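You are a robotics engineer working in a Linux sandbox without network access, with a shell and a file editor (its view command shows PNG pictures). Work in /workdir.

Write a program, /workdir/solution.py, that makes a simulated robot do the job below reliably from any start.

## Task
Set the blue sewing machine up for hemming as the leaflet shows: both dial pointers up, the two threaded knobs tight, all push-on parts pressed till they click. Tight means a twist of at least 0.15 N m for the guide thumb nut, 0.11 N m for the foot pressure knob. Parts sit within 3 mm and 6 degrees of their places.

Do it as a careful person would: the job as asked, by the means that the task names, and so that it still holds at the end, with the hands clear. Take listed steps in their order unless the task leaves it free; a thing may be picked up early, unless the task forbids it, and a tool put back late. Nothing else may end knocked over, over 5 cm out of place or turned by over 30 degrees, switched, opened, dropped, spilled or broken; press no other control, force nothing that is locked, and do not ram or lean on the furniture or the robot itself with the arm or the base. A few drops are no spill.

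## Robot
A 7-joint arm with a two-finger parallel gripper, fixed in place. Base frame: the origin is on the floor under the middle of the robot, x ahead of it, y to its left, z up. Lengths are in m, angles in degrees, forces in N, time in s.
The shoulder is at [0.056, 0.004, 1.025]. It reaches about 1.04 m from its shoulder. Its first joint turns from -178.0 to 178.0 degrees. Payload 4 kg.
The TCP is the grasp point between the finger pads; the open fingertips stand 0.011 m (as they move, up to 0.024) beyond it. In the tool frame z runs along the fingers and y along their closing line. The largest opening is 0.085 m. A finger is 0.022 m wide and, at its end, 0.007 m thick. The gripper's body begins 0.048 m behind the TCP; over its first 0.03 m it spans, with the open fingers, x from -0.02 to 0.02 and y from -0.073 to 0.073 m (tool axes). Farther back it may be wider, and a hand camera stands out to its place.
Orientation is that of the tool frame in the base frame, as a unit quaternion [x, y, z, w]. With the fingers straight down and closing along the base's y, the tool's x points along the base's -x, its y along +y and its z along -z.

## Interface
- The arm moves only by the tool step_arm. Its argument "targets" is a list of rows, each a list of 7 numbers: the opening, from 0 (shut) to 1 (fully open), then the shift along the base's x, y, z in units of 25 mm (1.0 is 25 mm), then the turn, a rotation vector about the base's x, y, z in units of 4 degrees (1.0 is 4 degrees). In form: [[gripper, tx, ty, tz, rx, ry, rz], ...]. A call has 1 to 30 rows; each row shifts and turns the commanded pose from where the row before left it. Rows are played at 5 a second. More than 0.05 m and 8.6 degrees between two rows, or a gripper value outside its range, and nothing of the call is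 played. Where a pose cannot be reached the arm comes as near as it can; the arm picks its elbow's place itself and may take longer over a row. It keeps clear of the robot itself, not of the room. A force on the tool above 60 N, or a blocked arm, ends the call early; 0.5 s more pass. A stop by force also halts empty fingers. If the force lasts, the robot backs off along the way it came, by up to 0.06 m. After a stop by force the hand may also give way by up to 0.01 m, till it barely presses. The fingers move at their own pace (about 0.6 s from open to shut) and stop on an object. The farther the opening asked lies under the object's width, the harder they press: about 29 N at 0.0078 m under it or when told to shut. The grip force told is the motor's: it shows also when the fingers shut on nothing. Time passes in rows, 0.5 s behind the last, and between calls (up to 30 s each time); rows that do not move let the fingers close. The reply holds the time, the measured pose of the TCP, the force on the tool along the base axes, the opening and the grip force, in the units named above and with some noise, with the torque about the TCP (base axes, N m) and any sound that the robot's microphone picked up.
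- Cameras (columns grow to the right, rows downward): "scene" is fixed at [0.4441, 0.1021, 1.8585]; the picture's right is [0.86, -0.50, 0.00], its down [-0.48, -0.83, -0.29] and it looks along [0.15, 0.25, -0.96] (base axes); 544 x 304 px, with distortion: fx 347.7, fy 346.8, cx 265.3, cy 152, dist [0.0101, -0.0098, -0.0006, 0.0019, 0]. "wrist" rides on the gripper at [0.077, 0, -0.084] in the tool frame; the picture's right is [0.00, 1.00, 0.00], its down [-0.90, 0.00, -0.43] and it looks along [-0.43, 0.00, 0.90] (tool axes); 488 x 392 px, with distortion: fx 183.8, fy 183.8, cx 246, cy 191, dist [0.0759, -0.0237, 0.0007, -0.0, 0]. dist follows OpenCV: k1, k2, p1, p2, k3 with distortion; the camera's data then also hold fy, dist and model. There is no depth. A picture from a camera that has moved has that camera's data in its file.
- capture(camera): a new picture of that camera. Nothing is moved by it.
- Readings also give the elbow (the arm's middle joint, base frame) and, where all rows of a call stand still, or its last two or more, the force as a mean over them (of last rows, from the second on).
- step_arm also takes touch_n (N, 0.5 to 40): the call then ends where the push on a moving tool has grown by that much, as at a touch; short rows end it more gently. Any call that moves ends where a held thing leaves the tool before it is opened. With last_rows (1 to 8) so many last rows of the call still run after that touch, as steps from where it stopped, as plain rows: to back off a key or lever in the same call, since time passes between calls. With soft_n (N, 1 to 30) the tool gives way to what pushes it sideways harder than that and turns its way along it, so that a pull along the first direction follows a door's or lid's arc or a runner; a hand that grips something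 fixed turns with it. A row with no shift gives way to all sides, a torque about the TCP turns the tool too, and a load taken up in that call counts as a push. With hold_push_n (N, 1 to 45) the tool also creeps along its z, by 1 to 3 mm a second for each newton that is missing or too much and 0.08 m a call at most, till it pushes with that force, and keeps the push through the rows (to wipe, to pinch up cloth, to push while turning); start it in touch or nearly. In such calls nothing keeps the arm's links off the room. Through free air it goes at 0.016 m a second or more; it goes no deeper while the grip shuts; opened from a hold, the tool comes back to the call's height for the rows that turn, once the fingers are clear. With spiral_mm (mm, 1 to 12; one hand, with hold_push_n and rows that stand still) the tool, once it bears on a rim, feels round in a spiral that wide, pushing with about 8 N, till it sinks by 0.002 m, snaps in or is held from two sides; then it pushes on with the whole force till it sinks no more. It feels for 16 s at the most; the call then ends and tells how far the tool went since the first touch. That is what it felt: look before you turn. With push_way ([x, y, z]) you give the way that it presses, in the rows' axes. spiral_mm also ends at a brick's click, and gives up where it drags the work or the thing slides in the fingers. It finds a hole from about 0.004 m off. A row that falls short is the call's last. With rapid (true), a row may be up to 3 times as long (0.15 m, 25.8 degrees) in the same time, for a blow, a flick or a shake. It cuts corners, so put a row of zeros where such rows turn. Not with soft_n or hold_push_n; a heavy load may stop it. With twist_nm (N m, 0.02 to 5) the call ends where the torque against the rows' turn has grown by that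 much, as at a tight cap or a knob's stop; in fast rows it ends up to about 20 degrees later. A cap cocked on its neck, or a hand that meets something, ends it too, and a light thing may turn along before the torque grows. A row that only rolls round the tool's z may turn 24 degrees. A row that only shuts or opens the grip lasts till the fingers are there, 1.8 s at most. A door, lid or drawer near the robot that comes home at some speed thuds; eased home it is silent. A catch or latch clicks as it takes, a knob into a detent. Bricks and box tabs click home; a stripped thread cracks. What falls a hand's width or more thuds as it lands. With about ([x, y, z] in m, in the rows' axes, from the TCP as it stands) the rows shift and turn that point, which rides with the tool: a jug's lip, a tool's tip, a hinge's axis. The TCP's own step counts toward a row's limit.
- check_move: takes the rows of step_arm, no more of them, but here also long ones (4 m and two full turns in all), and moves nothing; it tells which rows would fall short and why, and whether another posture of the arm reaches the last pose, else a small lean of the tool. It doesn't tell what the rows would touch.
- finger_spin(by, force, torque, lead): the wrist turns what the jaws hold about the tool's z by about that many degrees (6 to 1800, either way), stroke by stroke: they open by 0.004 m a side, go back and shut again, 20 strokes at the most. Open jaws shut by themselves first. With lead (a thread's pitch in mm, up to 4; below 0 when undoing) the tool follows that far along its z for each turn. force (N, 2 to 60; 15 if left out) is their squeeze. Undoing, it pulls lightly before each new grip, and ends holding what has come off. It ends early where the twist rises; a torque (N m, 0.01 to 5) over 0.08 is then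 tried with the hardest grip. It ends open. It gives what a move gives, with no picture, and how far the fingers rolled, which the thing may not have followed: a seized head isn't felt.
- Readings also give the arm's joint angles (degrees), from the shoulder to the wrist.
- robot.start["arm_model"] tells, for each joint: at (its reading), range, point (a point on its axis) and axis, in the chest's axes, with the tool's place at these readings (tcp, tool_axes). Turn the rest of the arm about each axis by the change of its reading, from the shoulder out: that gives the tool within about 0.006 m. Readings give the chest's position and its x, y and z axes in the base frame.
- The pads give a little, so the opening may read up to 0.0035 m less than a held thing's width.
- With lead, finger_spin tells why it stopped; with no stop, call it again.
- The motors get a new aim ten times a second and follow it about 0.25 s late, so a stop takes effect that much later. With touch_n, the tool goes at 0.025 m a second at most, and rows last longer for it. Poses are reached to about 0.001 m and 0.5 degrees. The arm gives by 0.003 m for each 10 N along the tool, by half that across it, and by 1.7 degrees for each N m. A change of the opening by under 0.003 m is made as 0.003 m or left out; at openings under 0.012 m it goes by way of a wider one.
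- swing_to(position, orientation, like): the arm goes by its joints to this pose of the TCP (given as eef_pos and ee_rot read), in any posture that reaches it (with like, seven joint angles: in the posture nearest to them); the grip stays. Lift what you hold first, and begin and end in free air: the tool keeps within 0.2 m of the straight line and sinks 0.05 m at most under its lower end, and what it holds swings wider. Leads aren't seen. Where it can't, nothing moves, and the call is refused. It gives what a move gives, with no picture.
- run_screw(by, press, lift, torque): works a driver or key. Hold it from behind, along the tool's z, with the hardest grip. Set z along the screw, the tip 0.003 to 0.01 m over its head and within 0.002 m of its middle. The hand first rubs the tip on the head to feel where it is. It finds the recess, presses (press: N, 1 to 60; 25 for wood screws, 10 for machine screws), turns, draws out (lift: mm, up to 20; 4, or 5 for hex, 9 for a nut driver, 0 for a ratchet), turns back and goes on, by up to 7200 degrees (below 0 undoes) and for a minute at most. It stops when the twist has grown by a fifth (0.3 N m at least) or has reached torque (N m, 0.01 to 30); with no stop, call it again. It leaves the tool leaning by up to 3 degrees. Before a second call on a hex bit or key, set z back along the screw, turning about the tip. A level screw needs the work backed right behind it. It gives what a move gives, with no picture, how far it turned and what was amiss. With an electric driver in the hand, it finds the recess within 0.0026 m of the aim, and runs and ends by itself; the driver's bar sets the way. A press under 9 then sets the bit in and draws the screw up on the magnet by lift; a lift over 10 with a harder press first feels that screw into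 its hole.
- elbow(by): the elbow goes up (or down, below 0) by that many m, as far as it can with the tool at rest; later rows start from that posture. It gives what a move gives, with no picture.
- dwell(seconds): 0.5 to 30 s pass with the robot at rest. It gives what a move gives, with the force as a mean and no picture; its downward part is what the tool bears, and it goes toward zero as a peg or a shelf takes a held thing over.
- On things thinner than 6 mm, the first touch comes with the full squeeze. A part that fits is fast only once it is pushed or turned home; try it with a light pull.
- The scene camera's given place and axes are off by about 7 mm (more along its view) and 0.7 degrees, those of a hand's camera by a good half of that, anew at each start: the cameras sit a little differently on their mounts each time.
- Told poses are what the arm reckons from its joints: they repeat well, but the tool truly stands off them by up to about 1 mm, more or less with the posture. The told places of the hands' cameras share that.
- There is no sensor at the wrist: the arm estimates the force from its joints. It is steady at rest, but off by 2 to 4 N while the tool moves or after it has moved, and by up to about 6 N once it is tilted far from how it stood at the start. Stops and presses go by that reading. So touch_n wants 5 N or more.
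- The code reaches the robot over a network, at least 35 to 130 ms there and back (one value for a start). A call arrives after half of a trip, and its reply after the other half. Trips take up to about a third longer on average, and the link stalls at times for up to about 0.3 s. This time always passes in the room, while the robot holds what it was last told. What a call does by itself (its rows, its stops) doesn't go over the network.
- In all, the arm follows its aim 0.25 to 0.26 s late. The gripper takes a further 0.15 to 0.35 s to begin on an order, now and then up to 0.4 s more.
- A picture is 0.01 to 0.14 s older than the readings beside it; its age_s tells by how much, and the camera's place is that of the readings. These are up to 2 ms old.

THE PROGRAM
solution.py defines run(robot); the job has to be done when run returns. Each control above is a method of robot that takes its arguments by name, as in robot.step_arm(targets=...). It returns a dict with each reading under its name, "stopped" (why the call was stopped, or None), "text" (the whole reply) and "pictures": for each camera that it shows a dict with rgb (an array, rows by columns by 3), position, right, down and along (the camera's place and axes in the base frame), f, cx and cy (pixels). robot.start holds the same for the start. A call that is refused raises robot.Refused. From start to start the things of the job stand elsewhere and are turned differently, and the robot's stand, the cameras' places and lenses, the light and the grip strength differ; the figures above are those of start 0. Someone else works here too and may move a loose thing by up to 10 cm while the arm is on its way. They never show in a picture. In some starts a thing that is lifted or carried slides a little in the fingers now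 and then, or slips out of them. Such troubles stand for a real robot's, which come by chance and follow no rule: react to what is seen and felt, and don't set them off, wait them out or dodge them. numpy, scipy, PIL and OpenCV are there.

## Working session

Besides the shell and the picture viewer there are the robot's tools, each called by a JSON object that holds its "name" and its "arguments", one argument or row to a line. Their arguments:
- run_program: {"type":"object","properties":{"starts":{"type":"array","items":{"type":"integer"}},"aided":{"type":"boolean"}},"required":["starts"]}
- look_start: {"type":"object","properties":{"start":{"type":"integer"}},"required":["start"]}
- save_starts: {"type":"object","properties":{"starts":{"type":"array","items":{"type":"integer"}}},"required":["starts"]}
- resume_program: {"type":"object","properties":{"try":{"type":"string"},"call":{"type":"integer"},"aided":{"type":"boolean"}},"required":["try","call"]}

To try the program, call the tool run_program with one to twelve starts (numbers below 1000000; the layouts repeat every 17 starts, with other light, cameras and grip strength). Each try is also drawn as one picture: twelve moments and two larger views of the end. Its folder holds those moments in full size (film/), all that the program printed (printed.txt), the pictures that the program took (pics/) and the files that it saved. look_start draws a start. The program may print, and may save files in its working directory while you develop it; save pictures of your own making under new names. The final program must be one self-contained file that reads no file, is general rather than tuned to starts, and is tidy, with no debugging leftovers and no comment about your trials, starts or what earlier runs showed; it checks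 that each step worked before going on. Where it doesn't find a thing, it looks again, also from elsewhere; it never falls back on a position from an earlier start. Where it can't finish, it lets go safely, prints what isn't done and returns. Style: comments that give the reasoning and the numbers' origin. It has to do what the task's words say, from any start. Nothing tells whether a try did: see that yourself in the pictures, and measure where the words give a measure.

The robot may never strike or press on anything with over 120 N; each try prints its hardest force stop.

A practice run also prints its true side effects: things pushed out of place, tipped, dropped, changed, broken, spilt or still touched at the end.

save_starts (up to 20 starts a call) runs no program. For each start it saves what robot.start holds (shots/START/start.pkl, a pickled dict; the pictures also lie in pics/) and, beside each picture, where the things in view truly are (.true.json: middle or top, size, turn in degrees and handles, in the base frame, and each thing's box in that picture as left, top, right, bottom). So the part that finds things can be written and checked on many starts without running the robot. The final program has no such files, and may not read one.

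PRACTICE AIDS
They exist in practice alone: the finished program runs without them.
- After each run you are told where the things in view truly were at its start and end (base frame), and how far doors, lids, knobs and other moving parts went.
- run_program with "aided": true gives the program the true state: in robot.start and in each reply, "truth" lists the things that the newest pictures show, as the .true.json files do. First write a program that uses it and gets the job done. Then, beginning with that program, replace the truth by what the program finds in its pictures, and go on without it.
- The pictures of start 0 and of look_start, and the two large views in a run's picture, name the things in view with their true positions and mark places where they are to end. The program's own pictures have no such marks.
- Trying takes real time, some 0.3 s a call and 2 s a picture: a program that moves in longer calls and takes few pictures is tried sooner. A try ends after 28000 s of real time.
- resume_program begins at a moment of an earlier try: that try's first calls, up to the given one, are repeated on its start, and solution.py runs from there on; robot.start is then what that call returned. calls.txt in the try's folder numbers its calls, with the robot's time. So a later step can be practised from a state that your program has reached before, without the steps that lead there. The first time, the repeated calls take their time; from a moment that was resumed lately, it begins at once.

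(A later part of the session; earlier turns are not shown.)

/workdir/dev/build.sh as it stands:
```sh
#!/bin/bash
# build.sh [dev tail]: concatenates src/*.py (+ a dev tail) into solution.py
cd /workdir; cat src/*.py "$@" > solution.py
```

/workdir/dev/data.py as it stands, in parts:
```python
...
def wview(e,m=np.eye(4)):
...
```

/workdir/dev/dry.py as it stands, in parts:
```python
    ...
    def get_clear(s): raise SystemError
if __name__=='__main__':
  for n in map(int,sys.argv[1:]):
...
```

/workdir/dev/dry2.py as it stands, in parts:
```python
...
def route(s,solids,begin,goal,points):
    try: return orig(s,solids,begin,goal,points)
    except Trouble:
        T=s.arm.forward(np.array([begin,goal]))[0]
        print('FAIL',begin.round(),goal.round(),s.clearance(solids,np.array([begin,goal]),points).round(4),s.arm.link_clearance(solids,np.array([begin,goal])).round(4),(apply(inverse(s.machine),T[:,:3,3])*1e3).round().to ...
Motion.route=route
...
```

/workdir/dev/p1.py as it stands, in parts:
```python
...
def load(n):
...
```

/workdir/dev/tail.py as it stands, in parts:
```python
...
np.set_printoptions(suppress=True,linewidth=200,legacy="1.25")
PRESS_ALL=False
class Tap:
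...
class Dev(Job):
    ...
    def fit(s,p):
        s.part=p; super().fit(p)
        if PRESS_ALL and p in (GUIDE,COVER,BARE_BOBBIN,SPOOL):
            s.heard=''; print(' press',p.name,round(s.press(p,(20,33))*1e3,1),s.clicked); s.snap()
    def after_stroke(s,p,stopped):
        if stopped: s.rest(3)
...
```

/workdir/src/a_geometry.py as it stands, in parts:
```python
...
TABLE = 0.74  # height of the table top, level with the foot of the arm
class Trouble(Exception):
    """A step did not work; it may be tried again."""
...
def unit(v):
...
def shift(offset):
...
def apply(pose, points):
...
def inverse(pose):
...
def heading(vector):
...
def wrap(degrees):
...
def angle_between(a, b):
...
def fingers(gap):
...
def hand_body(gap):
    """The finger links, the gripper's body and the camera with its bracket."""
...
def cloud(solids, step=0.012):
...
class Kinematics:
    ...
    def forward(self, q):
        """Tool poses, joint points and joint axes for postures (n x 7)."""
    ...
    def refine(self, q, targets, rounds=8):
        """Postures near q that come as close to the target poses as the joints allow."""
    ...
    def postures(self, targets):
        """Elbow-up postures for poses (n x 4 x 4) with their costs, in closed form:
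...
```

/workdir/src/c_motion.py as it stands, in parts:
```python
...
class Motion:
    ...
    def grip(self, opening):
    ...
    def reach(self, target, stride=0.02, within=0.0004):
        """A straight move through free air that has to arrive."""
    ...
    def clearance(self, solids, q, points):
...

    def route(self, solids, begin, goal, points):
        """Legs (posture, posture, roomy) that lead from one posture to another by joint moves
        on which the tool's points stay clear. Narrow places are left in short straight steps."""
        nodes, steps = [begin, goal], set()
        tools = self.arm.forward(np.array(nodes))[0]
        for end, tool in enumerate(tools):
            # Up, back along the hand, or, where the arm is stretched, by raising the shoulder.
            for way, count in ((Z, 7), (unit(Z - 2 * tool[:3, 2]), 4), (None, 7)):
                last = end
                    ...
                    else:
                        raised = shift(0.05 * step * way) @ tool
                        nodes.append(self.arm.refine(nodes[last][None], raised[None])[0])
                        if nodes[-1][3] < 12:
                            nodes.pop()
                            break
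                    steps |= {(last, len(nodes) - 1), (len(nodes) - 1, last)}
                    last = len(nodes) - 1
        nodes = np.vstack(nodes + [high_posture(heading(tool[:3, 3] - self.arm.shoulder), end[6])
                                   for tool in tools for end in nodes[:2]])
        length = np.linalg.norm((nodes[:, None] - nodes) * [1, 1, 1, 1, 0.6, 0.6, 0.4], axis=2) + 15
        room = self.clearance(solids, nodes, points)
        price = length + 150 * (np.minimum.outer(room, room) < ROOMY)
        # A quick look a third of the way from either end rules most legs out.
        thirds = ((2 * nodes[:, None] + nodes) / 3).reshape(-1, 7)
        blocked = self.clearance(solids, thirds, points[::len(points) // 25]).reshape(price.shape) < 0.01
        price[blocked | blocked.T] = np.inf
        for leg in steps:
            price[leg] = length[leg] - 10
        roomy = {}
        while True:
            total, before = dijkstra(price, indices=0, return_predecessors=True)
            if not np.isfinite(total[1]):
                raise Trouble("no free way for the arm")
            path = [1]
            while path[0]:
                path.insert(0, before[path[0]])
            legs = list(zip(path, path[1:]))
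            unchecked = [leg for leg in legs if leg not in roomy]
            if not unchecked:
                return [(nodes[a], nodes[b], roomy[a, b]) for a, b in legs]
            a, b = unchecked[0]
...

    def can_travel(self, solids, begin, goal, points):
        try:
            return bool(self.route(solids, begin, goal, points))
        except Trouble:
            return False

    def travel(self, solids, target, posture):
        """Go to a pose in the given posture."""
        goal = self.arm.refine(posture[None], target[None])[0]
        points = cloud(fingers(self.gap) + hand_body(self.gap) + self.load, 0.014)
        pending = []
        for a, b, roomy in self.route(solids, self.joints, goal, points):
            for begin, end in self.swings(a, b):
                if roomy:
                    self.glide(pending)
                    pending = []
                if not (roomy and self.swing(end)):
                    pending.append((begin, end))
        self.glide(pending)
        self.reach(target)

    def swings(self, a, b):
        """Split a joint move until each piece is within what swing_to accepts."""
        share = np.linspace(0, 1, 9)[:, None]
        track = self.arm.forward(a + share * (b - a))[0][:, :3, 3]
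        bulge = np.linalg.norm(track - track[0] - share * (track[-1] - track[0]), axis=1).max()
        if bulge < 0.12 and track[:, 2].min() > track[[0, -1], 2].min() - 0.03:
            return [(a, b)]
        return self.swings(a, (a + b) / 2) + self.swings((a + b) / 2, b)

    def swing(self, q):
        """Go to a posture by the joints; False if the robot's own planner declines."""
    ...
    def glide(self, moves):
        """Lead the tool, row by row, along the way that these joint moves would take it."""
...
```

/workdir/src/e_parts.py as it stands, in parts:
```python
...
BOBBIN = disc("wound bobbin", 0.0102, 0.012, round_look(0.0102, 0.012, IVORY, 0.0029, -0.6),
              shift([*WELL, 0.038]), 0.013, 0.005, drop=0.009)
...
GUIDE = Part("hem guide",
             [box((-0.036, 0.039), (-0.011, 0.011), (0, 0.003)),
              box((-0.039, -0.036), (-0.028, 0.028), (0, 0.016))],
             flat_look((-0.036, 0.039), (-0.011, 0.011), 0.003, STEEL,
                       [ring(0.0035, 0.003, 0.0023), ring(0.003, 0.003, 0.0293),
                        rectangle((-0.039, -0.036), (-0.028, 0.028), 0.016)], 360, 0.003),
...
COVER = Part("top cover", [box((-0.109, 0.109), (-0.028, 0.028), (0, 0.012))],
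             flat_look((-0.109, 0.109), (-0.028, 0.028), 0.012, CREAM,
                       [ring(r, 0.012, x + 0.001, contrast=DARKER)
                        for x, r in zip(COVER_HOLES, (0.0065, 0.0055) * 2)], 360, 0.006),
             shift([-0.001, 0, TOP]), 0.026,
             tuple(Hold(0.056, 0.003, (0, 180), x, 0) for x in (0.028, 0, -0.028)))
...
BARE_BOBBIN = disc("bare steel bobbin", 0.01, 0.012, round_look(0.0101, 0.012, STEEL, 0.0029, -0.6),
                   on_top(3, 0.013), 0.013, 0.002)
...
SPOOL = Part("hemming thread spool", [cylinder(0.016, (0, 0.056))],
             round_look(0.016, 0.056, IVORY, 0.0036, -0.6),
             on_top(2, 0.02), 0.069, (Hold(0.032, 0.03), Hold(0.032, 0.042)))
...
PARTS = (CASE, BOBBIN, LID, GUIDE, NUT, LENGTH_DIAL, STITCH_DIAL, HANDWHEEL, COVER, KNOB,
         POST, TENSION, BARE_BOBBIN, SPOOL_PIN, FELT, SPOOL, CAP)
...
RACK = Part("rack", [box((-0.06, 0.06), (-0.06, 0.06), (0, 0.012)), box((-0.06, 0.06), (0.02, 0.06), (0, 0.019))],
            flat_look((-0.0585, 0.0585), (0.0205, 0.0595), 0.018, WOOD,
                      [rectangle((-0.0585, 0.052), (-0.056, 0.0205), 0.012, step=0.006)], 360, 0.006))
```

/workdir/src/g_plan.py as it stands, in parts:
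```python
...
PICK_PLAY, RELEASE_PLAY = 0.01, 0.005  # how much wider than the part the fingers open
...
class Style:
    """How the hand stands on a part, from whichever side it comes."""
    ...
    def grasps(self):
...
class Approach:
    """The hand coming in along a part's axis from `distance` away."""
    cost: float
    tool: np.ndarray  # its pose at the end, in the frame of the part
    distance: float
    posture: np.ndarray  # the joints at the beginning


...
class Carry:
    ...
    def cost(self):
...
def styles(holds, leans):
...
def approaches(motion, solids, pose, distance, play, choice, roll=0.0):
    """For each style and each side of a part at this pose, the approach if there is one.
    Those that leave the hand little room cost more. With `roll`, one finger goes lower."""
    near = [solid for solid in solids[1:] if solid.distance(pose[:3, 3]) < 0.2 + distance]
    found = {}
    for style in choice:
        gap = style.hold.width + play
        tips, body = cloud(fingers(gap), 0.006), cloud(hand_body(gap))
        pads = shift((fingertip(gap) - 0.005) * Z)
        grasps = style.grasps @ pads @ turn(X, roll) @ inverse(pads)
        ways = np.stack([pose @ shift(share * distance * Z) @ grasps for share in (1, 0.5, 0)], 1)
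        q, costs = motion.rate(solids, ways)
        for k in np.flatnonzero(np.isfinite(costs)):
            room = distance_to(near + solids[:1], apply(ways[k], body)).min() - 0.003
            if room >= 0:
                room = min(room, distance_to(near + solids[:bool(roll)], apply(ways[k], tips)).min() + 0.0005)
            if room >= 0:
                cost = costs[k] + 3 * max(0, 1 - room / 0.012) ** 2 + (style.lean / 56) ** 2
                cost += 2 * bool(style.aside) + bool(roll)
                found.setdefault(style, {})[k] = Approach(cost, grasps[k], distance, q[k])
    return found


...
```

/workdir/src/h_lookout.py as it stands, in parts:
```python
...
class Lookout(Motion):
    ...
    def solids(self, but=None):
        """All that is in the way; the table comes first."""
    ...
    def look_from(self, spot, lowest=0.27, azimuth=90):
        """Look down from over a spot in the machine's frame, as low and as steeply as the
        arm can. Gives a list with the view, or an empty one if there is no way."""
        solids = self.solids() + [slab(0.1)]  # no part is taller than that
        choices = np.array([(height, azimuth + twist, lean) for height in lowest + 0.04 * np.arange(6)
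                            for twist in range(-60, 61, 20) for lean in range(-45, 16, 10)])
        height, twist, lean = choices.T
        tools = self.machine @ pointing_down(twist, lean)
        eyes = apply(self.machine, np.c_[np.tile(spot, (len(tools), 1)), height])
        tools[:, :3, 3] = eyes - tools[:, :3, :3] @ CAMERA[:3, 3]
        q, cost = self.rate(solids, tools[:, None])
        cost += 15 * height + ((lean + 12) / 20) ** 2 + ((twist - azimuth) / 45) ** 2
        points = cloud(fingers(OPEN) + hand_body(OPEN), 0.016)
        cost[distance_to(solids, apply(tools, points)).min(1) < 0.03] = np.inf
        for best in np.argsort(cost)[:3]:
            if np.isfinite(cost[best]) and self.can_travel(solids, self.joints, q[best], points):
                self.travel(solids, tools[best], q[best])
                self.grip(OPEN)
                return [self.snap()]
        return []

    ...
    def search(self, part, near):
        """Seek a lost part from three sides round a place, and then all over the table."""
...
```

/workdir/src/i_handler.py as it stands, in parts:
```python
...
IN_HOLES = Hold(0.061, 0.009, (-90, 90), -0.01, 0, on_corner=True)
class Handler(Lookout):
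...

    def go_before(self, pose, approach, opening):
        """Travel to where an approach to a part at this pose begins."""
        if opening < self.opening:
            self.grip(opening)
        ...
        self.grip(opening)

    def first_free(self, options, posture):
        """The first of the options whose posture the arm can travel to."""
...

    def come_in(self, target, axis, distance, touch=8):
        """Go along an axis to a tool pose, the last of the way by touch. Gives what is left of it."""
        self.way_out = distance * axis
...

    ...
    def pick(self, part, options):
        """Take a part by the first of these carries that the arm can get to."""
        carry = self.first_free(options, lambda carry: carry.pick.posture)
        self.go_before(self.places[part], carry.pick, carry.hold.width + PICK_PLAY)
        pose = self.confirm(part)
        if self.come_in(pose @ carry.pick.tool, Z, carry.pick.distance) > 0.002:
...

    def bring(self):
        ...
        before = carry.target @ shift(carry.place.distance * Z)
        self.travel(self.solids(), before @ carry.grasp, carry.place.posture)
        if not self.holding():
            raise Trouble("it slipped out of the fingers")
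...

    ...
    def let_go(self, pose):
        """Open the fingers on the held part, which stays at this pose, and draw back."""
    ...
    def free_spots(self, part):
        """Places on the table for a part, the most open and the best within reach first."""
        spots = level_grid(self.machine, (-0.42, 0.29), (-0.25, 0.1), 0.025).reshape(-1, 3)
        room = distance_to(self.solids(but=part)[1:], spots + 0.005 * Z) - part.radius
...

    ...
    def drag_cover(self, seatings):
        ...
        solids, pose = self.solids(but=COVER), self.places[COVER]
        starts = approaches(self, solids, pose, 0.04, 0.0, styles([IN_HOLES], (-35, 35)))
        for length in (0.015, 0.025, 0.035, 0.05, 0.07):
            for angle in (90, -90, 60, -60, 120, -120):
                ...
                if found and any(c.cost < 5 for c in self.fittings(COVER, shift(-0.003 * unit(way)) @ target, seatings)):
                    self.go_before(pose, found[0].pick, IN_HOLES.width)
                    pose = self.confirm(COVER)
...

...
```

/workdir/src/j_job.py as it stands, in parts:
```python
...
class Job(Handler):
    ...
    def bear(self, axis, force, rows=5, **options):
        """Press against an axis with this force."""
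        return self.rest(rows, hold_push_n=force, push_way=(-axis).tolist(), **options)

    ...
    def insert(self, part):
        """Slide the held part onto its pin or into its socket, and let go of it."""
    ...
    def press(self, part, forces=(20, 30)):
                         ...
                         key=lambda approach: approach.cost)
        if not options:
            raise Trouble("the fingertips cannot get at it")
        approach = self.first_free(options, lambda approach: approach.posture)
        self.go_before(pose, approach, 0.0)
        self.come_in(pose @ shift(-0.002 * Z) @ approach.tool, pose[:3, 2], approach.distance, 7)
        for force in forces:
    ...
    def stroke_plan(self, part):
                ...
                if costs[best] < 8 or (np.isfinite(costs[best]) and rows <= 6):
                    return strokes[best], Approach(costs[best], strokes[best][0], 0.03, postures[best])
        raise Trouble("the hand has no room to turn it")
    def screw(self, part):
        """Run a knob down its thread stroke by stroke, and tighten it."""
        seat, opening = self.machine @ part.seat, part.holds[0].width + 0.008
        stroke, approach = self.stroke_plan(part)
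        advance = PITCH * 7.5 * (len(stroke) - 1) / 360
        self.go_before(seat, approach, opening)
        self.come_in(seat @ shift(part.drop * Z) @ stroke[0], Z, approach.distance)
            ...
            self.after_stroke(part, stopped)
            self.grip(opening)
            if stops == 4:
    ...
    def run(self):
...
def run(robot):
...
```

```bash
cd /workdir && python3 - <<'E'
p='/workdir/src/c_motion.py'; s=open(p).read()
a=s.index("    def route(self"); b=s.index("        nodes = np.vstack(nodes + [high_posture")
s=s[:a]+'''    def straight_ways_out(self, solids, q, points):
        """Chains of postures that lead up, and back along the hand, while the arm reaches."""
        tool = self.arm.forward(q[None])[0][0]
        for way, count in ((Z, 7), (unit(Z - 2 * tool[:3, 2]), 4)):
            chain = [q]
            for step in range(1, count + 1):
                chain.append(self.arm.refine(chain[-1][None], (shift(0.05 * step * way) @ tool)[None])[0])
            yield [posture for posture in chain[1:] if posture[3] > 12]

    def winding_ways_out(self, solids, q, points):
        """Chains of small joint moves, each the best of many for height and room."""
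        chance = np.random.default_rng(0)
        for liking in (1.5, 4.0):
            chain, room = [q], self.clearance(solids, q[None], points)[0]
            while len(chain) < 30 and self.arm.forward(chain[-1][None])[0][0, 2, 3] < TABLE + 0.36:
                moves = chance.normal(size=(60, 7)) * [0.6, 1, 1, 2, 2, 2, 4] * np.clip(room / 0.007, 1, 3)
                tries = np.clip(chain[-1] + moves, self.arm.range[:, 0] + 5, self.arm.range[:, 1] - 5)
                tries[:, 3] = np.maximum(tries[:, 3], 14)
                rooms = self.clearance(solids, tries, points)
                worth = self.arm.forward(tries)[0][:, 2, 3] + liking * np.minimum(rooms, 0.03)
                for best in np.argsort(-worth)[:10]:
                    between = np.linspace(chain[-1], tries[best], 5)[1:]
                    if self.clearance(solids, between, points).min() > min(room - 0.0005, 0.005):
                        chain, room = chain + [tries[best]], rooms[best]
                        break
                else:
                    break
            yield chain[1:]

    def route(self, solids, begin, goal, points):
        """Legs (posture, posture, roomy) that lead from one posture to another by joint moves
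        on which the tool's points stay clear, or None. Narrow places are left in short steps."""
        chains = []
        for ways_out in (self.straight_ways_out, self.winding_ways_out):
            chains += [(end, chain) for end, q in enumerate((begin, goal))
                       for chain in ways_out(solids, q, points)]
            legs = self.shortest(solids, [begin, goal], chains, points)
            if legs:
                return legs
        return None

    def shortest(self, solids, nodes, chains, points):
        """The shortest free way between two postures, over the chains and the high postures."""
        tools, steps = self.arm.forward(np.array(nodes))[0], set()
        for last, chain in chains:
            for posture in chain:
                steps |= {(last, len(nodes)), (len(nodes), last)}
                last, nodes = len(nodes), nodes + [posture]
'''+s[b:]
s=s.replace('''            if not np.isfinite(total[1]):
                raise Trouble("no free way for the arm")''','''            if not np.isfinite(total[1]):
                return None''')
a=s.index("    def can_travel("); b=s.index("    def swings(")
s=s[:a]+'''    def travel(self, solids, target, posture):
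        """Go to a pose in the given posture. False, with nothing moved, if there is no way."""
        goal = self.arm.refine(posture[None], target[None])[0]
        points = cloud(fingers(self.gap) + hand_body(self.gap) + self.load, 0.014)
        legs, pending = self.route(solids, self.joints, goal, points), []
        if legs is None:
            return False
        for a, b, roomy in legs:
            for begin, end in self.swings(a, b):
                if roomy:
                    self.glide(pending)
                    pending = []
                if not (roomy and self.swing(end)):
                    pending.append((begin, end))
        self.glide(pending)
        self.reach(target)
        return True

'''+s[b:]
open(p,'w').write(s)

p='/workdir/src/h_lookout.py'; s=open(p).read()
s=s.replace("""            if np.isfinite(cost[best]) and self.can_travel(solids, self.joints, q[best], points):
                self.travel(solids, tools[best], q[best])
""","""            if np.isfinite(cost[best]) and self.travel(solids, tools[best], q[best]):
""")
open(p,'w').write(s)

p='/workdir/src/i_handler.py'; s=open(p).read()
a=s.index("    def go_before("); b=s.index("    def come_in(")
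s=s[:a]+'''    def go_before(self, pose, options, opening):
        """Travel to the beginning of an approach to a part at this pose: of the first of these
        that the arm can get to. Gives its number."""
        for number, (approach, gap) in enumerate(zip(options[:5], opening)):
            self.grip(min(gap, self.opening))
            if self.travel(self.solids(), pose @ shift(approach.distance * Z) @ approach.tool, approach.posture):
                self.grip(gap)
                return number
        raise Trouble("there is no free way for the arm")

'''+s[b:]
s=s.replace("""        carry = self.first_free(options, lambda carry: carry.pick.posture)
        self.go_before(self.places[part], carry.pick, carry.hold.width + PICK_PLAY)
""","""        carry = options[self.go_before(self.places[part], [carry.pick for carry in options])]
""")
s=s.replace("""    def go_before(self, pose, options, opening):""","""    def go_before(self, pose, options):""")
s=s.replace("""        for number, (approach, gap) in enumerate(zip(options[:5], opening)):
            self.grip(min(gap, self.opening))""","""        for number, approach in enumerate(options[:5]):
            self.grip(min(approach.gap, self.opening))""").replace("                self.grip(gap)\n","                self.grip(approach.gap)\n")
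s=s.replace("""        self.travel(self.solids(), before @ carry.grasp, carry.place.posture)
""","""        if not self.travel(self.solids(), before @ carry.grasp, carry.place.posture):
            raise Trouble("there is no free way for the arm")
""")
s=s.replace("self.go_before(pose, found[0].pick, IN_HOLES.width)","self.go_before(pose, [found[0].pick])")
s=s.replace("(-0.42, 0.29), (-0.25, 0.1), 0.025","(-0.42, 0.27), (-0.235, 0.1), 0.025")
open(p,'w').write(s)

p='/workdir/src/g_plan.py'; s=open(p).read()
s=s.replace("""    distance: float
    posture""","""    distance: float
    gap: float  # between the fingers
    posture""").replace("Approach(cost, grasps[k], distance, q[k])","Approach(cost, grasps[k], distance, gap, q[k])")
open(p,'w').write(s)

p='/workdir/src/j_job.py'; s=open(p).read()
s=s.replace("""        if not options:
            raise Trouble("the fingertips cannot get at it")
        approach = self.first_free(options, lambda approach: approach.posture)
        self.go_before(pose, approach, 0.0)
""","""        approach = options[self.go_before(pose, options)]
""")
s=s.replace("""                    return strokes[best], Approach(costs[best], strokes[best][0], 0.03, postures[best])""","""                    style, run = runs[best]
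                    return strokes[best], replace(options[style][run[0]], posture=postures[best])""")
s=s.replace("""        seat, opening = self.machine @ part.seat, part.holds[0].width + 0.008
""","""        seat = self.machine @ part.seat
""").replace("self.go_before(seat, approach, opening)","self.go_before(seat, [approach])").replace("self.grip(opening)","self.grip(approach.gap)")
open(p,'w').write(s)
E
sed -i 's/    try: return orig(s,solids,begin,goal,points)/    t=time.time(); r=orig(s,solids,begin,goal,points); print("route",r and [int(x[2]) for x in r],round(time.time()-t,1))\n    if r: return r/; s/    except Trouble:$/    else:/; s/.round(2).tolist()); raise/.round(2).tolist())/' dev/dry2.py
dev/build.sh; export OMP_NUM_THREADS=1 OPENBLAS_NUM_THREADS=1; python3 dev/dry2.py 17 "spool cap" >/tmp/a 2>&1 & python3 dev/dry2.py 27 "hemming thread spool"; wait; cat /tmp/a
```

```text
route [1, 0, 0] 3.6
  aside hemming thread spool [ 205. -135.] 6.0 2.0;route [0, 0, 1, 0] 5.3
route [0, 1] 0.6
route [1, 1] 1.6
ok
route [1, 0, 0] 5.0
route [0, 1, 0] 3.6
ok
```

```bash
cd /workdir && python3 - <<'E'
p='/workdir/src/i_handler.py'; s=open(p).read()
s=s.replace("""        starts = approaches(self, solids, pose, 0.04, 0.0, styles([IN_HOLES], (-35, 35)))
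""","""        choice = [Style(IN_HOLES, lean, 0.002 * np.sign(lean)) for lean in (-35, -24, -18, 24, 35)]
        starts = approaches(self, solids, pose, 0.04, 0.0, choice)
""")
open(p,'w').write(s)
E
dev/build.sh; export OMP_NUM_THREADS=1 OPENBLAS_NUM_THREADS=1; python3 dev/dry2.py 24 "top cover" >/tmp/a 2>&1 & python3 dev/dry2.py 33 "top cover"; wait; cat /tmp/a
```

```text
route [1, 0] 0.6
  drag True [ -2. -15.   0.];route [0, 1] 1.2
route [1, 1, 0] 1.6
ok
route [1, 0] 0.5
  drag True [ -0. -25.   0.];route [1] 0.4
route [1, 1, 0] 1.3
ok
```

```bash
cd /workdir && python3 - <<'E'
p='dev/tail.py'; s=open(p).read()
s=s.replace("PRESS_ALL=False","PRESS_ALL=True").replace("p in (GUIDE,COVER,BARE_BOBBIN,SPOOL):","p in (BOBBIN,COVER,BARE_BOBBIN):")
s=s.replace("s.heard=''; print(","s.heard=''; s.places[p]=s.places[p]@shift([0,0,0.0015*(p is BOBBIN)]); print(")
s=s.replace("""    def after_stroke(""","""    def let_go(s,pose):
        if PRESS_ALL and s.held in (SPOOL,GUIDE) and 'insert' in s.stack: s.bear(Z,18); s.bear(Z,25,3); s.bear(Z,2,2); print(' push',s.held.name,s.clicked)
        super().let_go(pose)
    def after_stroke(""")
open(p,'w').write(s)
E
dev/build.sh dev/tail.py; python3 -c "import solution"
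```

```text
(no output)
```

{"name": "run_program", "arguments": {
  "starts": [17,22,26,27,30],
  "aided": true
}}

```text
start 17: the program ran to its end; ended at 422 s after 276 calls; force stops 0; side effects: none; picture: runs/031_start17/film.png
truly, at the start (base frame, m): bobbin case middle [0.5, 0.193, 0.747], turned -52.0 degrees; wound bobbin middle [0.316, 0.232, 0.746], turned -114.0 degrees; hem guide middle [0.282, 0.324, 0.748], turned -43.0 degrees; top cover middle [0.442, 0.152, 0.746], turned -45.0 degrees; spool felt middle [0.361, 0.395, 0.754], turned -45.0 degrees; hemming thread spool middle [0.757, 0.159, 0.768], turned -158.0 degrees; bare steel bobbin middle [0.621, 0.072, 0.746], turned 153.0 degrees; bobbin cover middle [0.314, 0.442, 0.758], turned -45.0 degrees; guide thumb nut middle [0.614, 0.414, 0.745], turned -27.0 degrees; stitch dial middle [0.649, 0.008, 0.749], turned -11.0 degrees; length dial middle [0.703, 0.099, 0.749], turned -109.0 degrees; small handwheel middle [0.825, 0.207, 0.751], turned 77.0 degrees; foot pressure knob middle [0.366, 0.284, 0.749], turned -101.0 degrees; thread guide post middle [0.356, 0.491, 0.766], turned -45.0 degrees; tension wheel middle [0.35, 0.156, 0.747], turned 55.0 degrees; spool pin middle [0.406, 0.442, 0.791], turned -45.0 degrees
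truly, at the end (base frame, m): bobbin case middle [0.432, 0.255, 0.756], turned 84.0 degrees; wound bobbin middle [0.316, 0.232, 0.746], turned -114.0 degrees; hem guide middle [0.282, 0.324, 0.748], turned -43.0 degrees; top cover middle [0.442, 0.152, 0.746], turned -45.0 degrees; spool felt middle [0.361, 0.395, 0.754], turned -45.0 degrees; hemming thread spool middle [0.757, 0.159, 0.768], turned -158.0 degrees; bare steel bobbin middle [0.621, 0.072, 0.746], turned 153.0 degrees; bobbin cover middle [0.314, 0.442, 0.758], turned -45.0 degrees; guide thumb nut middle [0.614, 0.414, 0.745], turned -27.0 degrees; stitch dial middle [0.649, 0.008, 0.749], turned -11.0 degrees; length dial middle [0.703, 0.099, 0.749], turned -109.0 degrees; small handwheel middle [0.825, 0.207, 0.751], turned 77.0 degrees; foot pressure knob middle [0.366, 0.284, 0.749], turned -101.0 degrees; thread guide post middle [0.356, 0.491, 0.766], turned -45.0 degrees; tension wheel middle [0.35, 0.156, 0.747], turned 55.0 degrees; spool pin middle [0.406, 0.442, 0.791], turned -45.0 degrees
bobbin case: the hand met something on its way
bobbin case: it was not found
bobbin case: it was not found
bobbin case: it was not found

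start 22: the program ran to its end; ended at 1312 s after 750 calls; force stops 0; side effects: none; picture: runs/031_start22/film.png
truly, at the start (base frame, m): bobbin case middle [0.613, -0.312, 0.747], turned -133.0 degrees; wound bobbin middle [0.784, -0.088, 0.746], turned -81.0 degrees; hem guide middle [0.563, 0.046, 0.748], turned -35.0 degrees; top cover middle [0.386, -0.063, 0.746], turned -122.0 degrees; spool felt middle [0.636, -0.134, 0.754], turned -154.0 degrees; hemming thread spool middle [0.394, -0.602, 0.768], turned 170.0 degrees; bare steel bobbin middle [0.229, -0.232, 0.746], turned 50.0 degrees; bobbin cover middle [0.696, -0.105, 0.758], turned -154.0 degrees; guide thumb nut middle [0.606, -0.233, 0.745], turned 53.0 degrees; stitch dial middle [0.575, -0.37, 0.749], turned 71.0 degrees; length dial middle [0.154, -0.316, 0.749], turned -87.0 degrees; small handwheel middle [0.237, -0.457, 0.751], turned -140.0 degrees; foot pressure knob middle [0.498, -0.438, 0.749], turned 65.0 degrees; thread guide post middle [0.729, -0.161, 0.766], turned -154.0 degrees; tension wheel middle [0.257, -0.356, 0.747], turned 153.0 degrees; spool pin middle [0.666, -0.192, 0.791], turned -154.0 degrees
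truly, at the end (base frame, m): hem guide middle [0.448, -0.195, 0.803], turned -137.0 degrees; top cover middle [0.456, -0.301, 0.951], turned -135.0 degrees; spool felt middle [0.636, -0.134, 0.754], turned -154.0 degrees; hemming thread spool middle [0.394, -0.602, 0.768], turned 170.0 degrees; bare steel bobbin middle [0.393, -0.364, 0.964], turned 169.0 degrees; bobbin cover middle [0.499, -0.146, 0.797], turned -135.0 degrees; guide thumb nut middle [0.447, -0.195, 0.803], turned -172.0 degrees; stitch dial middle [0.363, -0.317, 0.906], turned -135.0 degrees; length dial middle [0.363, -0.317, 0.838], turned -135.0 degrees; small handwheel middle [0.363, -0.389, 0.906], turned -45.0 degrees; foot pressure knob middle [0.554, -0.199, 0.954], turned 94.0 degrees; thread guide post middle [0.52, -0.237, 0.966], turned -154.0 degrees; tension wheel middle [0.486, -0.27, 0.965], turned 139.0 degrees; spool pin middle [0.666, -0.192, 0.791], turned -154.0 degrees; spool cap middle [0.303, -0.43, 0.747], turned 39.0 degrees; leaflet middle [0.773, -0.477, 1.043], turned -135.0 degrees
 press wound bobbin -1.8 False
 push hem guide False
 press top cover 0.6 False
bare steel bobbin: there is no free way for the arm
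bare steel bobbin: there is no free way for the arm
bare steel bobbin: there is no free way for the arm
bare steel bobbin: there is no free way for the arm

start 26: the program ran to its end; ended at 1100 s after 652 calls; force stops 0; side effects: none; picture: runs/031_start26/film.png
truly, at the start (base frame, m): bobbin case middle [0.741, 0.134, 0.747], turned 91.0 degrees; wound bobbin middle [0.467, 0.485, 0.746], turned -142.0 degrees; hem guide middle [0.396, 0.387, 0.748], turned -65.0 degrees; top cover middle [0.426, 0.208, 0.746], turned -94.0 degrees; spool felt middle [0.547, 0.424, 0.754], turned -96.0 degrees; hemming thread spool middle [0.412, 0.045, 0.768], turned 12.0 degrees; bare steel bobbin middle [0.669, -0.02, 0.746], turned 42.0 degrees; bobbin cover middle [0.554, 0.49, 0.758], turned -96.0 degrees; guide thumb nut middle [0.35, 0.487, 0.745], turned 101.0 degrees; stitch dial middle [0.333, 0.225, 0.749], turned -5.0 degrees; length dial middle [0.398, -0.049, 0.749], turned 168.0 degrees; small handwheel middle [0.592, -0.029, 0.751], turned 11.0 degrees; foot pressure knob middle [0.336, -0.022, 0.749], turned 171.0 degrees; thread guide post middle [0.619, 0.487, 0.766], turned -96.0 degrees; tension wheel middle [0.465, -0.111, 0.747], turned -144.0 degrees; spool pin middle [0.611, 0.418, 0.791], turned -96.0 degrees
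truly, at the end (base frame, m): hem guide middle [0.504, 0.23, 0.803], turned -90.0 degrees; top cover middle [0.585, 0.159, 0.951], turned -90.0 degrees; spool felt middle [0.546, 0.424, 0.754], turned -96.0 degrees; hemming thread spool middle [0.412, 0.045, 0.768], turned 12.0 degrees; bare steel bobbin middle [0.585, 0.07, 0.964], turned -139.0 degrees; guide thumb nut middle [0.504, 0.228, 0.809], turned -60.0 degrees; stitch dial middle [0.531, 0.083, 0.906], turned -90.0 degrees; length dial middle [0.531, 0.083, 0.838], turned -90.0 degrees; small handwheel middle [0.582, 0.032, 0.906], turned -180.0 degrees; foot pressure knob middle [0.582, 0.301, 0.957], turned -74.0 degrees; tension wheel middle [0.585, 0.203, 0.965], turned -130.0 degrees; spool cap middle [0.71, 0.213, 0.747], turned -165.0 degrees; leaflet middle [0.946, 0.259, 1.043], turned -89.0 degrees
 press wound bobbin -2.8 False
bobbin cover: the fingers did not get hold of it
 push hem guide False
small handwheel: it was not where it had been seen
 press top cover -0.6 False
bare steel bobbin: there is no free way for the arm
bare steel bobbin: there is no free way for the arm
bare steel bobbin: there is no free way for the arm
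bare steel bobbin: there is no free way for the arm

start 27: the program ran to its end; ended at 1274 s after 743 calls; force stops 0; side effects: none; picture: runs/031_start27/film.png
truly, at the start (base frame, m): bobbin case middle [0.088, 0.564, 0.747], turned 23.0 degrees; wound bobbin middle [0.23, 0.834, 0.746], turned -99.0 degrees; hem guide middle [0.058, 0.742, 0.748], turned -74.0 degrees; top cover middle [0.264, 0.419, 0.746], turned -27.0 degrees; spool felt middle [0.199, 0.603, 0.754], turned -28.0 degrees; hemming thread spool middle [0.508, 0.606, 0.768], turned 4.0 degrees; bare steel bobbin middle [0.593, 0.442, 0.746], turned 121.0 degrees; bobbin cover middle [0.141, 0.634, 0.758], turned -28.0 degrees; guide thumb nut middle [0.125, 0.515, 0.745], turned -48.0 degrees; stitch dial middle [0.527, 0.388, 0.751], turned 138.0 degrees; length dial middle [0.44, 0.209, 0.749], turned -92.0 degrees; small handwheel middle [0.629, 0.378, 0.751], turned -67.0 degrees; foot pressure knob middle [0.424, 0.321, 0.749], turned -126.0 degrees; thread guide post middle [0.167, 0.694, 0.766], turned -28.0 degrees; tension wheel middle [0.601, 0.543, 0.747], turned -64.0 degrees; spool pin middle [0.229, 0.661, 0.791], turned -28.0 degrees
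truly, at the end (base frame, m): hem guide middle [0.336, 0.519, 0.803], turned -47.0 degrees; top cover middle [0.443, 0.527, 0.951], turned -45.0 degrees; spool felt middle [0.199, 0.603, 0.754], turned -28.0 degrees; hemming thread spool middle [0.508, 0.606, 0.768], turned 4.0 degrees; bare steel bobbin middle [0.506, 0.463, 0.964], turned -27.0 degrees; stitch dial middle [0.458, 0.434, 0.906], turned -45.0 degrees; length dial middle [0.458, 0.434, 0.838], turned -45.0 degrees; small handwheel middle [0.53, 0.434, 0.906], turned -135.0 degrees; spool pin middle [0.229, 0.661, 0.791], turned -28.0 degrees; spool cap middle [0.639, 0.492, 0.747], turned -152.0 degrees; leaflet middle [0.618, 0.844, 1.043], turned -45.0 degrees
 press wound bobbin -4.1 False
 push hem guide False
 press top cover -1.1 False
bare steel bobbin: there is no free way for the arm
bare steel bobbin: there is no free way for the arm
bare steel bobbin: there is no free way for the arm
bare steel bobbin: there is no free way for the arm

start 30: the program ran to its end; ended at 1260 s after 760 calls; force stops 0; side effects: none; picture: runs/031_start30/film.png
truly, at the start (base frame, m): bobbin case middle [0.395, 0.575, 0.747], turned 60.0 degrees; wound bobbin middle [0.436, 0.152, 0.746], turned 113.0 degrees; hem guide middle [0.213, 0.35, 0.748], turned 88.0 degrees; top cover middle [0.42, 0.078, 0.746], turned -48.0 degrees; spool felt middle [0.408, 0.331, 0.754], turned -45.0 degrees; hemming thread spool middle [0.609, -0.088, 0.768], turned -65.0 degrees; bare steel bobbin middle [0.647, -0.162, 0.746], turned 175.0 degrees; bobbin cover middle [0.362, 0.378, 0.758], turned -45.0 degrees; guide thumb nut middle [0.585, 0.485, 0.745], turned 74.0 degrees; stitch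 dial middle [0.669, -0.056, 0.749], turned -118.0 degrees; length dial middle [0.713, 0.013, 0.749], turned -155.0 degrees; small handwheel middle [0.774, 0.21, 0.751], turned -15.0 degrees; foot pressure knob middle [0.632, 0.358, 0.749], turned -21.0 degrees; thread guide post middle [0.405, 0.427, 0.766], turned -45.0 degrees; tension wheel middle [0.557, 0.035, 0.747], turned -15.0 degrees; spool pin middle [0.454, 0.378, 0.791], turned -45.0 degrees
truly, at the end (base frame, m): hem guide middle [0.512, 0.2, 0.803], turned -45.0 degrees; top cover middle [0.62, 0.208, 0.951], turned -45.0 degrees; spool felt middle [0.408, 0.331, 0.754], turned -45.0 degrees; hemming thread spool middle [0.609, -0.088, 0.768], turned -65.0 degrees; bare steel bobbin middle [0.683, 0.145, 0.964], turned 175.0 degrees; bobbin cover middle [0.464, 0.252, 0.797], turned 135.0 degrees; guide thumb nut middle [0.513, 0.199, 0.803], turned 114.0 degrees; stitch dial middle [0.635, 0.116, 0.906], turned -45.0 degrees; length dial middle [0.635, 0.116, 0.838], turned -45.0 degrees; small handwheel middle [0.707, 0.116, 0.906], turned -135.0 degrees; foot pressure knob middle [0.517, 0.306, 0.959], turned -93.0 degrees; thread guide post middle [0.555, 0.272, 0.966], turned -45.0 degrees; tension wheel middle [0.588, 0.239, 0.965], turned -90.0 degrees; spool pin middle [0.454, 0.378, 0.791], turned -45.0 degrees; leaflet middle [0.795, 0.526, 1.043], turned -45.0 degrees
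 press wound bobbin -3.0 False
hem guide: the fingers did not get hold of it
 push hem guide False
small handwheel: the fingers did not get hold of it
small handwheel: the hand met something on its way
small handwheel: the hand met something on its way
top cover: the fingers did not get hold of it
 press top cover -0.9 False
bare steel bobbin: there is no free way for the arm
bare steel bobbin: there is no free way for the arm
bare steel bobbin: there is no free way for the arm
bare steel bobbin: there is no free way for the arm
```

```bash
cd /workdir
cat > dev/lg.py <<'E'
# lg.py run start part [stack-regex] : calls of one part, in the machine frame
from data import *
import re
byname={p.name:p for p in PARTS+(RACK,)}
def L(run,n): return pickle.load(open(glob.glob(f'runs/{run}_start{n}/log.pkl')[0],'rb'))
def tr(e,name):
    return next((t for t in e['truth'] or [] if t['name']==name),None)
def short(t):
    t=re.sub(r'; the commanded pose.*','',t); return t.replace('the force on the tool changed by as much as was asked','touch').replace('stopped in row','stop')[:110]
if __name__=='__main__':
    d=L(*sys.argv[1:3]); Mi=inverse(d['machine']); name=[k for k in byname if sys.argv[3] in k][0]; rx=sys.argv[4] if len(sys.argv)>4 else ''
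    t0,t1=map(float,sys.argv[5:7]) if len(sys.argv)>5 else (0,1e9)
    ev=[(c['t'],0,c) for c in d['calls'] if c['part']==name]+[(e['reading']['time_s'],1,dict(e,i=i)) for i,e in enumerate(d['log']) if e['part']==name]
    for t,k,c in sorted(ev,key=lambda x:x[:2]):
        if not re.search(rx,c['tag'] if k else c['stack']) or not t0<=t<=t1: continue
        if k:
            T=tr(c,name); print(f"   pic{c['i']}",T and ((apply(Mi,T['centre'])*1e3).round(1),round(wrap(T['yaw']-heading(d['machine'][:3,0]))),T['tilt']))
        elif c['c']!='dwell':
            o=' '.join(f'{k[:5]}={v}' for k,v in c['opt'].items() if k not in('push_way','about'))
            print(f"{t:.0f} {c['stack'].split('/')[-1][:6]} {c['c'][:2]}{c['n']} {o}",(apply(Mi,c['tool'][:3,3])*1e3).round(1),'F',(np.array(c['F'])@Mi[:3,:3].T).round(0).astype(int),f"Tz{c['T'][2]:.2f} g{c['gap']*1e3:.1f}",short(c['text']))
E
python3 dev/lg.py 031 17 case '' 0 175; echo; python3 dev/lg.py 031 26 "bobbin cover" 'pick|clear'; echo;  python3 dev/lg.py 031 30 guide 'pick|clear' 0 300 | head -24
```

```text
136 pick st1  [-220.5  -60.8  180.3] F [-2 -1  0] Tz0.01 g42.2 
140 travel st2  [-221.   -61.7  230.9] F [-1  0 -1] Tz-0.08 g42.2 
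142 travel sw0  [ -24.9 -151.9  388.9] F [-1 -3  0] Tz-0.29 g42.2 
143 travel st2  [ -26.4 -152.2  337.8] F [-1 -4 -1] Tz-0.27 g42.2 
150 travel sw0  [ -25.8 -151.6   87.9] F [-2 -3 -1] Tz-0.22 g42.2 
150 travel st1  [ -25.9 -151.8   88.8] F [-1 -3 -1] Tz-0.24 g42.2 
151 travel st1  [ -25.  -152.    89.1] F [-1 -2 -1] Tz-0.20 g42.2 
   pic14 (array([ -24.6, -144.5,    7. ]), -7, 0)
154 pick st3  [ -26.3 -152.7   45.3] F [-2 -5 -1] Tz-0.29 g42.2 
154 pick st1  [ -27.3 -150.4   45. ] F [-2 -4 -1] Tz-0.36 g42.2 
156 pick st3 touch=8 [ -25.6 -151.3   34.1] F [-2 -3  0] Tz-0.35 g42.2 
158 pick st1  [ -25.6 -151.3   34.4] F [-2 -3  0] Tz-0.38 g31.7 
159 pick st3  [ -24.7 -151.9   89. ] F [-2 -3  0] Tz-0.33 g31.7 
161 travel st2  [ -25.5 -170.8  134.5] F [-1 -2 -1] Tz-0.25 g31.7 
164 travel st24  [-154.4 -181.1  115.6] F [ 0 -3  0] Tz-0.18 g0.0 heard: thud stop 13: the held thing left the tool
166 travel st2  [-144.8 -194.8  163.4] F [-2 -3 -1] Tz-0.20 g0.0 
169 travel sw0  [-154.8 -309.8  179.8] F [-2 -1  0] Tz-0.07 g0.0 
170 travel st1  [-154.2 -308.8  179.6] F [-2 -1  0] Tz-0.10 g0.0 
171 travel st1  [-154.6 -309.7  179.9] F [-1 -1  1] Tz-0.16 g0.0 
172 search st1  [-154.6 -309.7  179.9] F [-2 -1  1] Tz-0.15 g85.1 
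   pic15 (array([-116.5, -148.7,   16. ]), 129, 90)

271 travel st4  [-162.2  -98.9  202.1] F [ 0  1 -1] Tz-0.14 g0.0 
274 travel sw0  [-332.6  -34.9   99.5] F [ 1  0 -1] Tz-0.09 g0.0 
274 travel st1  [-332.6  -35.1   99.3] F [ 1  0 -1] Tz-0.10 g0.0 
276 pick st1  [-332.6  -35.1   99.4] F [ 0  1 -1] Tz-0.23 g14.0 
   pic21 (array([-332.6,  -30.7,   18. ]), -6, 0)
278 pick st3  [-331.5  -35.5   55.5] F [-1  0  0] Tz-0.02 g14.0 
279 pick st1  [-333.2  -35.1   57.3] F [-1  1  0] Tz-0.13 g14.0 
280 pick st4 touch=8 [-331.   -34.4   43.7] F [0 1 1] Tz-0.08 g14.0 
282 pick st1  [-332.1  -33.8   44.1] F [ 1  1 -1] Tz0.07 g4.1 
283 pick st3  [-330.8  -34.4   98.1] F [ 0  1 -1] Tz-0.03 g0.0 stop 3: the held thing left the tool
313 pick st1  [-278.3  -34.   169.2] F [ 0  2 -1] Tz-0.24 g14.3 
323 travel sw0  [-333.8  -36.5   99. ] F [0 1 1] Tz-0.35 g14.3 
324 travel st1  [-333.5  -35.8   99.7] F [ 1  1 -1] Tz-0.09 g14.3 
325 travel st1  [-333.9  -36.3   99.8] F [0 1 0] Tz-0.01 g14.3 
   pic25 (array([-332.6,  -30.7,   18. ]), -5, 0)
327 pick st3  [-332.7  -35.    56.7] F [ 1  1 -1] Tz-0.14 g14.3 
328 pick st1  [-332.9  -36.1   56.6] F [0 2 0] Tz-0.15 g14.3 
330 pick st4 touch=8 [-333.   -36.3   43. ] F [0 0 0] Tz-0.08 g14.3 
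331 pick st1  [-332.3  -36.    43.8] F [0 2 0] Tz-0.22 g4.1 
332 pick st3  [-332.6  -35.8   98.2] F [-1  2 -2] Tz-0.14 g4.1 

262 travel st3  [-142.6 -100.2  161.7] F [ 0 -2  0] Tz0.16 g10.0 
266 travel sw0  [-359.6 -210.4   86.2] F [0 0 0] Tz0.09 g10.0 
267 travel st1  [-359.6 -210.4   87.7] F [0 0 0] Tz0.00 g10.0 
268 travel st1  [-360.5 -211.1   86.3] F [0 0 0] Tz0.07 g10.0 
269 pick st1  [-359.8 -210.6   86.5] F [ 0  0 -1] Tz0.06 g12.7 
   pic24 (array([-389.3, -186.7,    8. ]), 133, 0)
272 pick st3  [-359.6 -211.    43.5] F [ 0 -2 -1] Tz0.10 g12.7 
272 pick st1  [-360.8 -211.    43.3] F [ 0 -1 -1] Tz0.09 g12.7 
274 pick st3 touch=8 [-359.8 -209.4   32.4] F [-1 -2  0] Tz0.22 g12.7 
275 pick st1  [-359.9 -209.4   32.5] F [-1 -2 -1] Tz0.22 g4.0 
276 pick st3  [-360.  -210.    87.1] F [-1  0  0] Tz-0.05 g0.0 stop 3: the held thing left the tool
296 pick st1  [-290.3 -229.6  179.6] F [-1 -1  0] Tz0.09 g12.4 
298 travel sw0  [-355.  -214.8   86.3] F [0 0 0] Tz0.15 g12.4 
299 travel st1  [-355.5 -216.    87.1] F [0 0 0] Tz0.16 g12.4 
300 travel st1  [-354.8 -214.8   87. ] F [0 0 0] Tz0.14 g12.4 
```

```bash
cd /workdir && cat > dev/ev.py <<'E'
# ev.py run : drops and in-hand slides of every try
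from lg import *
for f in sorted(glob.glob(f'runs/{sys.argv[1]}_start*/log.pkl')):
    d=pickle.load(open(f,'rb')); Mi=inverse(d['machine']); n=f.split('start')[1][:-8]; C=d['calls']
    for i,c in enumerate(C):
        if 'left the tool' in c['text'] or 'thud' in c['text'] or 'crack' in c['text']:
            e=next((e for e in d['log'] if e['reading']['time_s']>c['t'] and tr(e,c['part'])),None); T=e and tr(e,c['part'])
            print(n,f"{c['t']:.0f}",c['part'],c['stack'][2:],c['c'][:2],c['n'],(apply(Mi,c['tool'][:3,3])*1e3).round(),short(c['text'])[:50],'->',T and ((apply(Mi,T['centre'])*1e3).round().tolist(),T['tilt']))
    for i,e in enumerate(d['log']):
        T=e['held'] and tr(e,e['held'])
        if T and len(sys.argv)>2:
            p=byname[e['held']]; v=wview(e); P=v.tool@inverse(e['grasp']); c=cloud(p.shape); mid=(c.max(0)+c.min(0))/2
            err=(np.array(T['centre'])-apply(P,mid))@v.tool[:3,:3]*1e3; tilt=T['tilt']-angle_between(P[:3,2],Z)
            if np.abs(err).max()>float(sys.argv[2]) or abs(tilt)>2: print('   ',n,i,p.name,'slide',err.round(1),'tilt',round(tilt))
E
python3 dev/ev.py 031 2.0; python3 - <<'E'
import sys; sys.path.insert(0,'/workdir/dev')
from lg import *
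for n in (17,22,26,27,30):
    d=L('031',n); C=d['calls']; t={}
    for a,b in zip(C,C[1:]):
        k=b['stack'].split('/')[-1]; k=k if k!='travel' else 'tr'+b['c'][:2]; t[k]=t.get(k,0)+b['t']-a['t']
    print(n,{k:round(v) for k,v in t.items()},len(d['lines']))
E
```

```text
17 164 bobbin case bring/travel st 24 [-154. -181.  116.] heard: thud stop 13: the held thing left the tool -> ([-117.0, -149.0, 16.0], 90)
    22 25 hem guide slide [ 2.1 -0.  -0.6] tilt 0
26 283 bobbin cover pick st 3 [-331.  -34.   98.] stop 3: the held thing left the tool -> ([-333.0, -31.0, 18.0], 0)
    26 35 length dial slide [-0.7  0.7 -2. ] tilt 0
    27 27 hem guide slide [-0.6 -0.3  1.8] tilt 5
    27 52 tension wheel slide [2.4 0.  0.7] tilt 0
30 276 hem guide pick st 3 [-360. -210.   87.] stop 3: the held thing left the tool -> ([-384.0, -191.0, 8.0], 0)
30 762 small handwheel make_way/pick st 3 [107. 111.  81.] stop 3: the held thing left the tool -> ([110.0, 108.0, 11.0], 0)
30 765 small handwheel search/travel st 6 [105. 109. 101.] stop 1: the held thing left the tool -> ([110.0, 108.0, 11.0], 0)
30 818 small handwheel make_way/put_down/bring/travel st 30 [-423. -137.  268.] heard: thud stop 30: the held thing left the tool -> ([-445.0, -88.0, 11.0], 0)
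30 906 top cover pick st 3 [ -22. -235.   78.] stop 3: the held thing left the tool -> ([-50.0, -234.0, 6.0], 0)
    30 22 bobbin cover slide [0.8 0.  1.9] tilt 3
    30 29 hem guide slide [1.6 0.2 5.3] tilt 2
    30 32 guide thumb nut slide [0.5 0.6 1. ] tilt 4
17 {'s': 16, 'trsw': 193, 'trst': 115, 'pick': 40, 'search': 46} 1
22 {'s': 17, 'trsw': 269, 'trst': 188, 'pick': 146, 'bring': 14, 'insert': 122, 'check': 20, 'press': 22, 'screw': 500} 3
26 {'s': 18, 'trsw': 329, 'trst': 193, 'pick': 167, 'bring': 14, 'insert': 112, 'check': 22, 'press': 22, 'search': 10, 'screw': 188, 'drag_cover': 9} 1
27 {'s': 17, 'trsw': 260, 'trst': 198, 'pick': 151, 'bring': 15, 'insert': 120, 'check': 20, 'press': 21, 'put_down': 6, 'screw': 451} 4
30 {'trst': 233, 's': 17, 'trsw': 328, 'pick': 187, 'bring': 14, 'insert': 124, 'check': 20, 'press': 20, 'search': 19, 'screw': 288} 3
```

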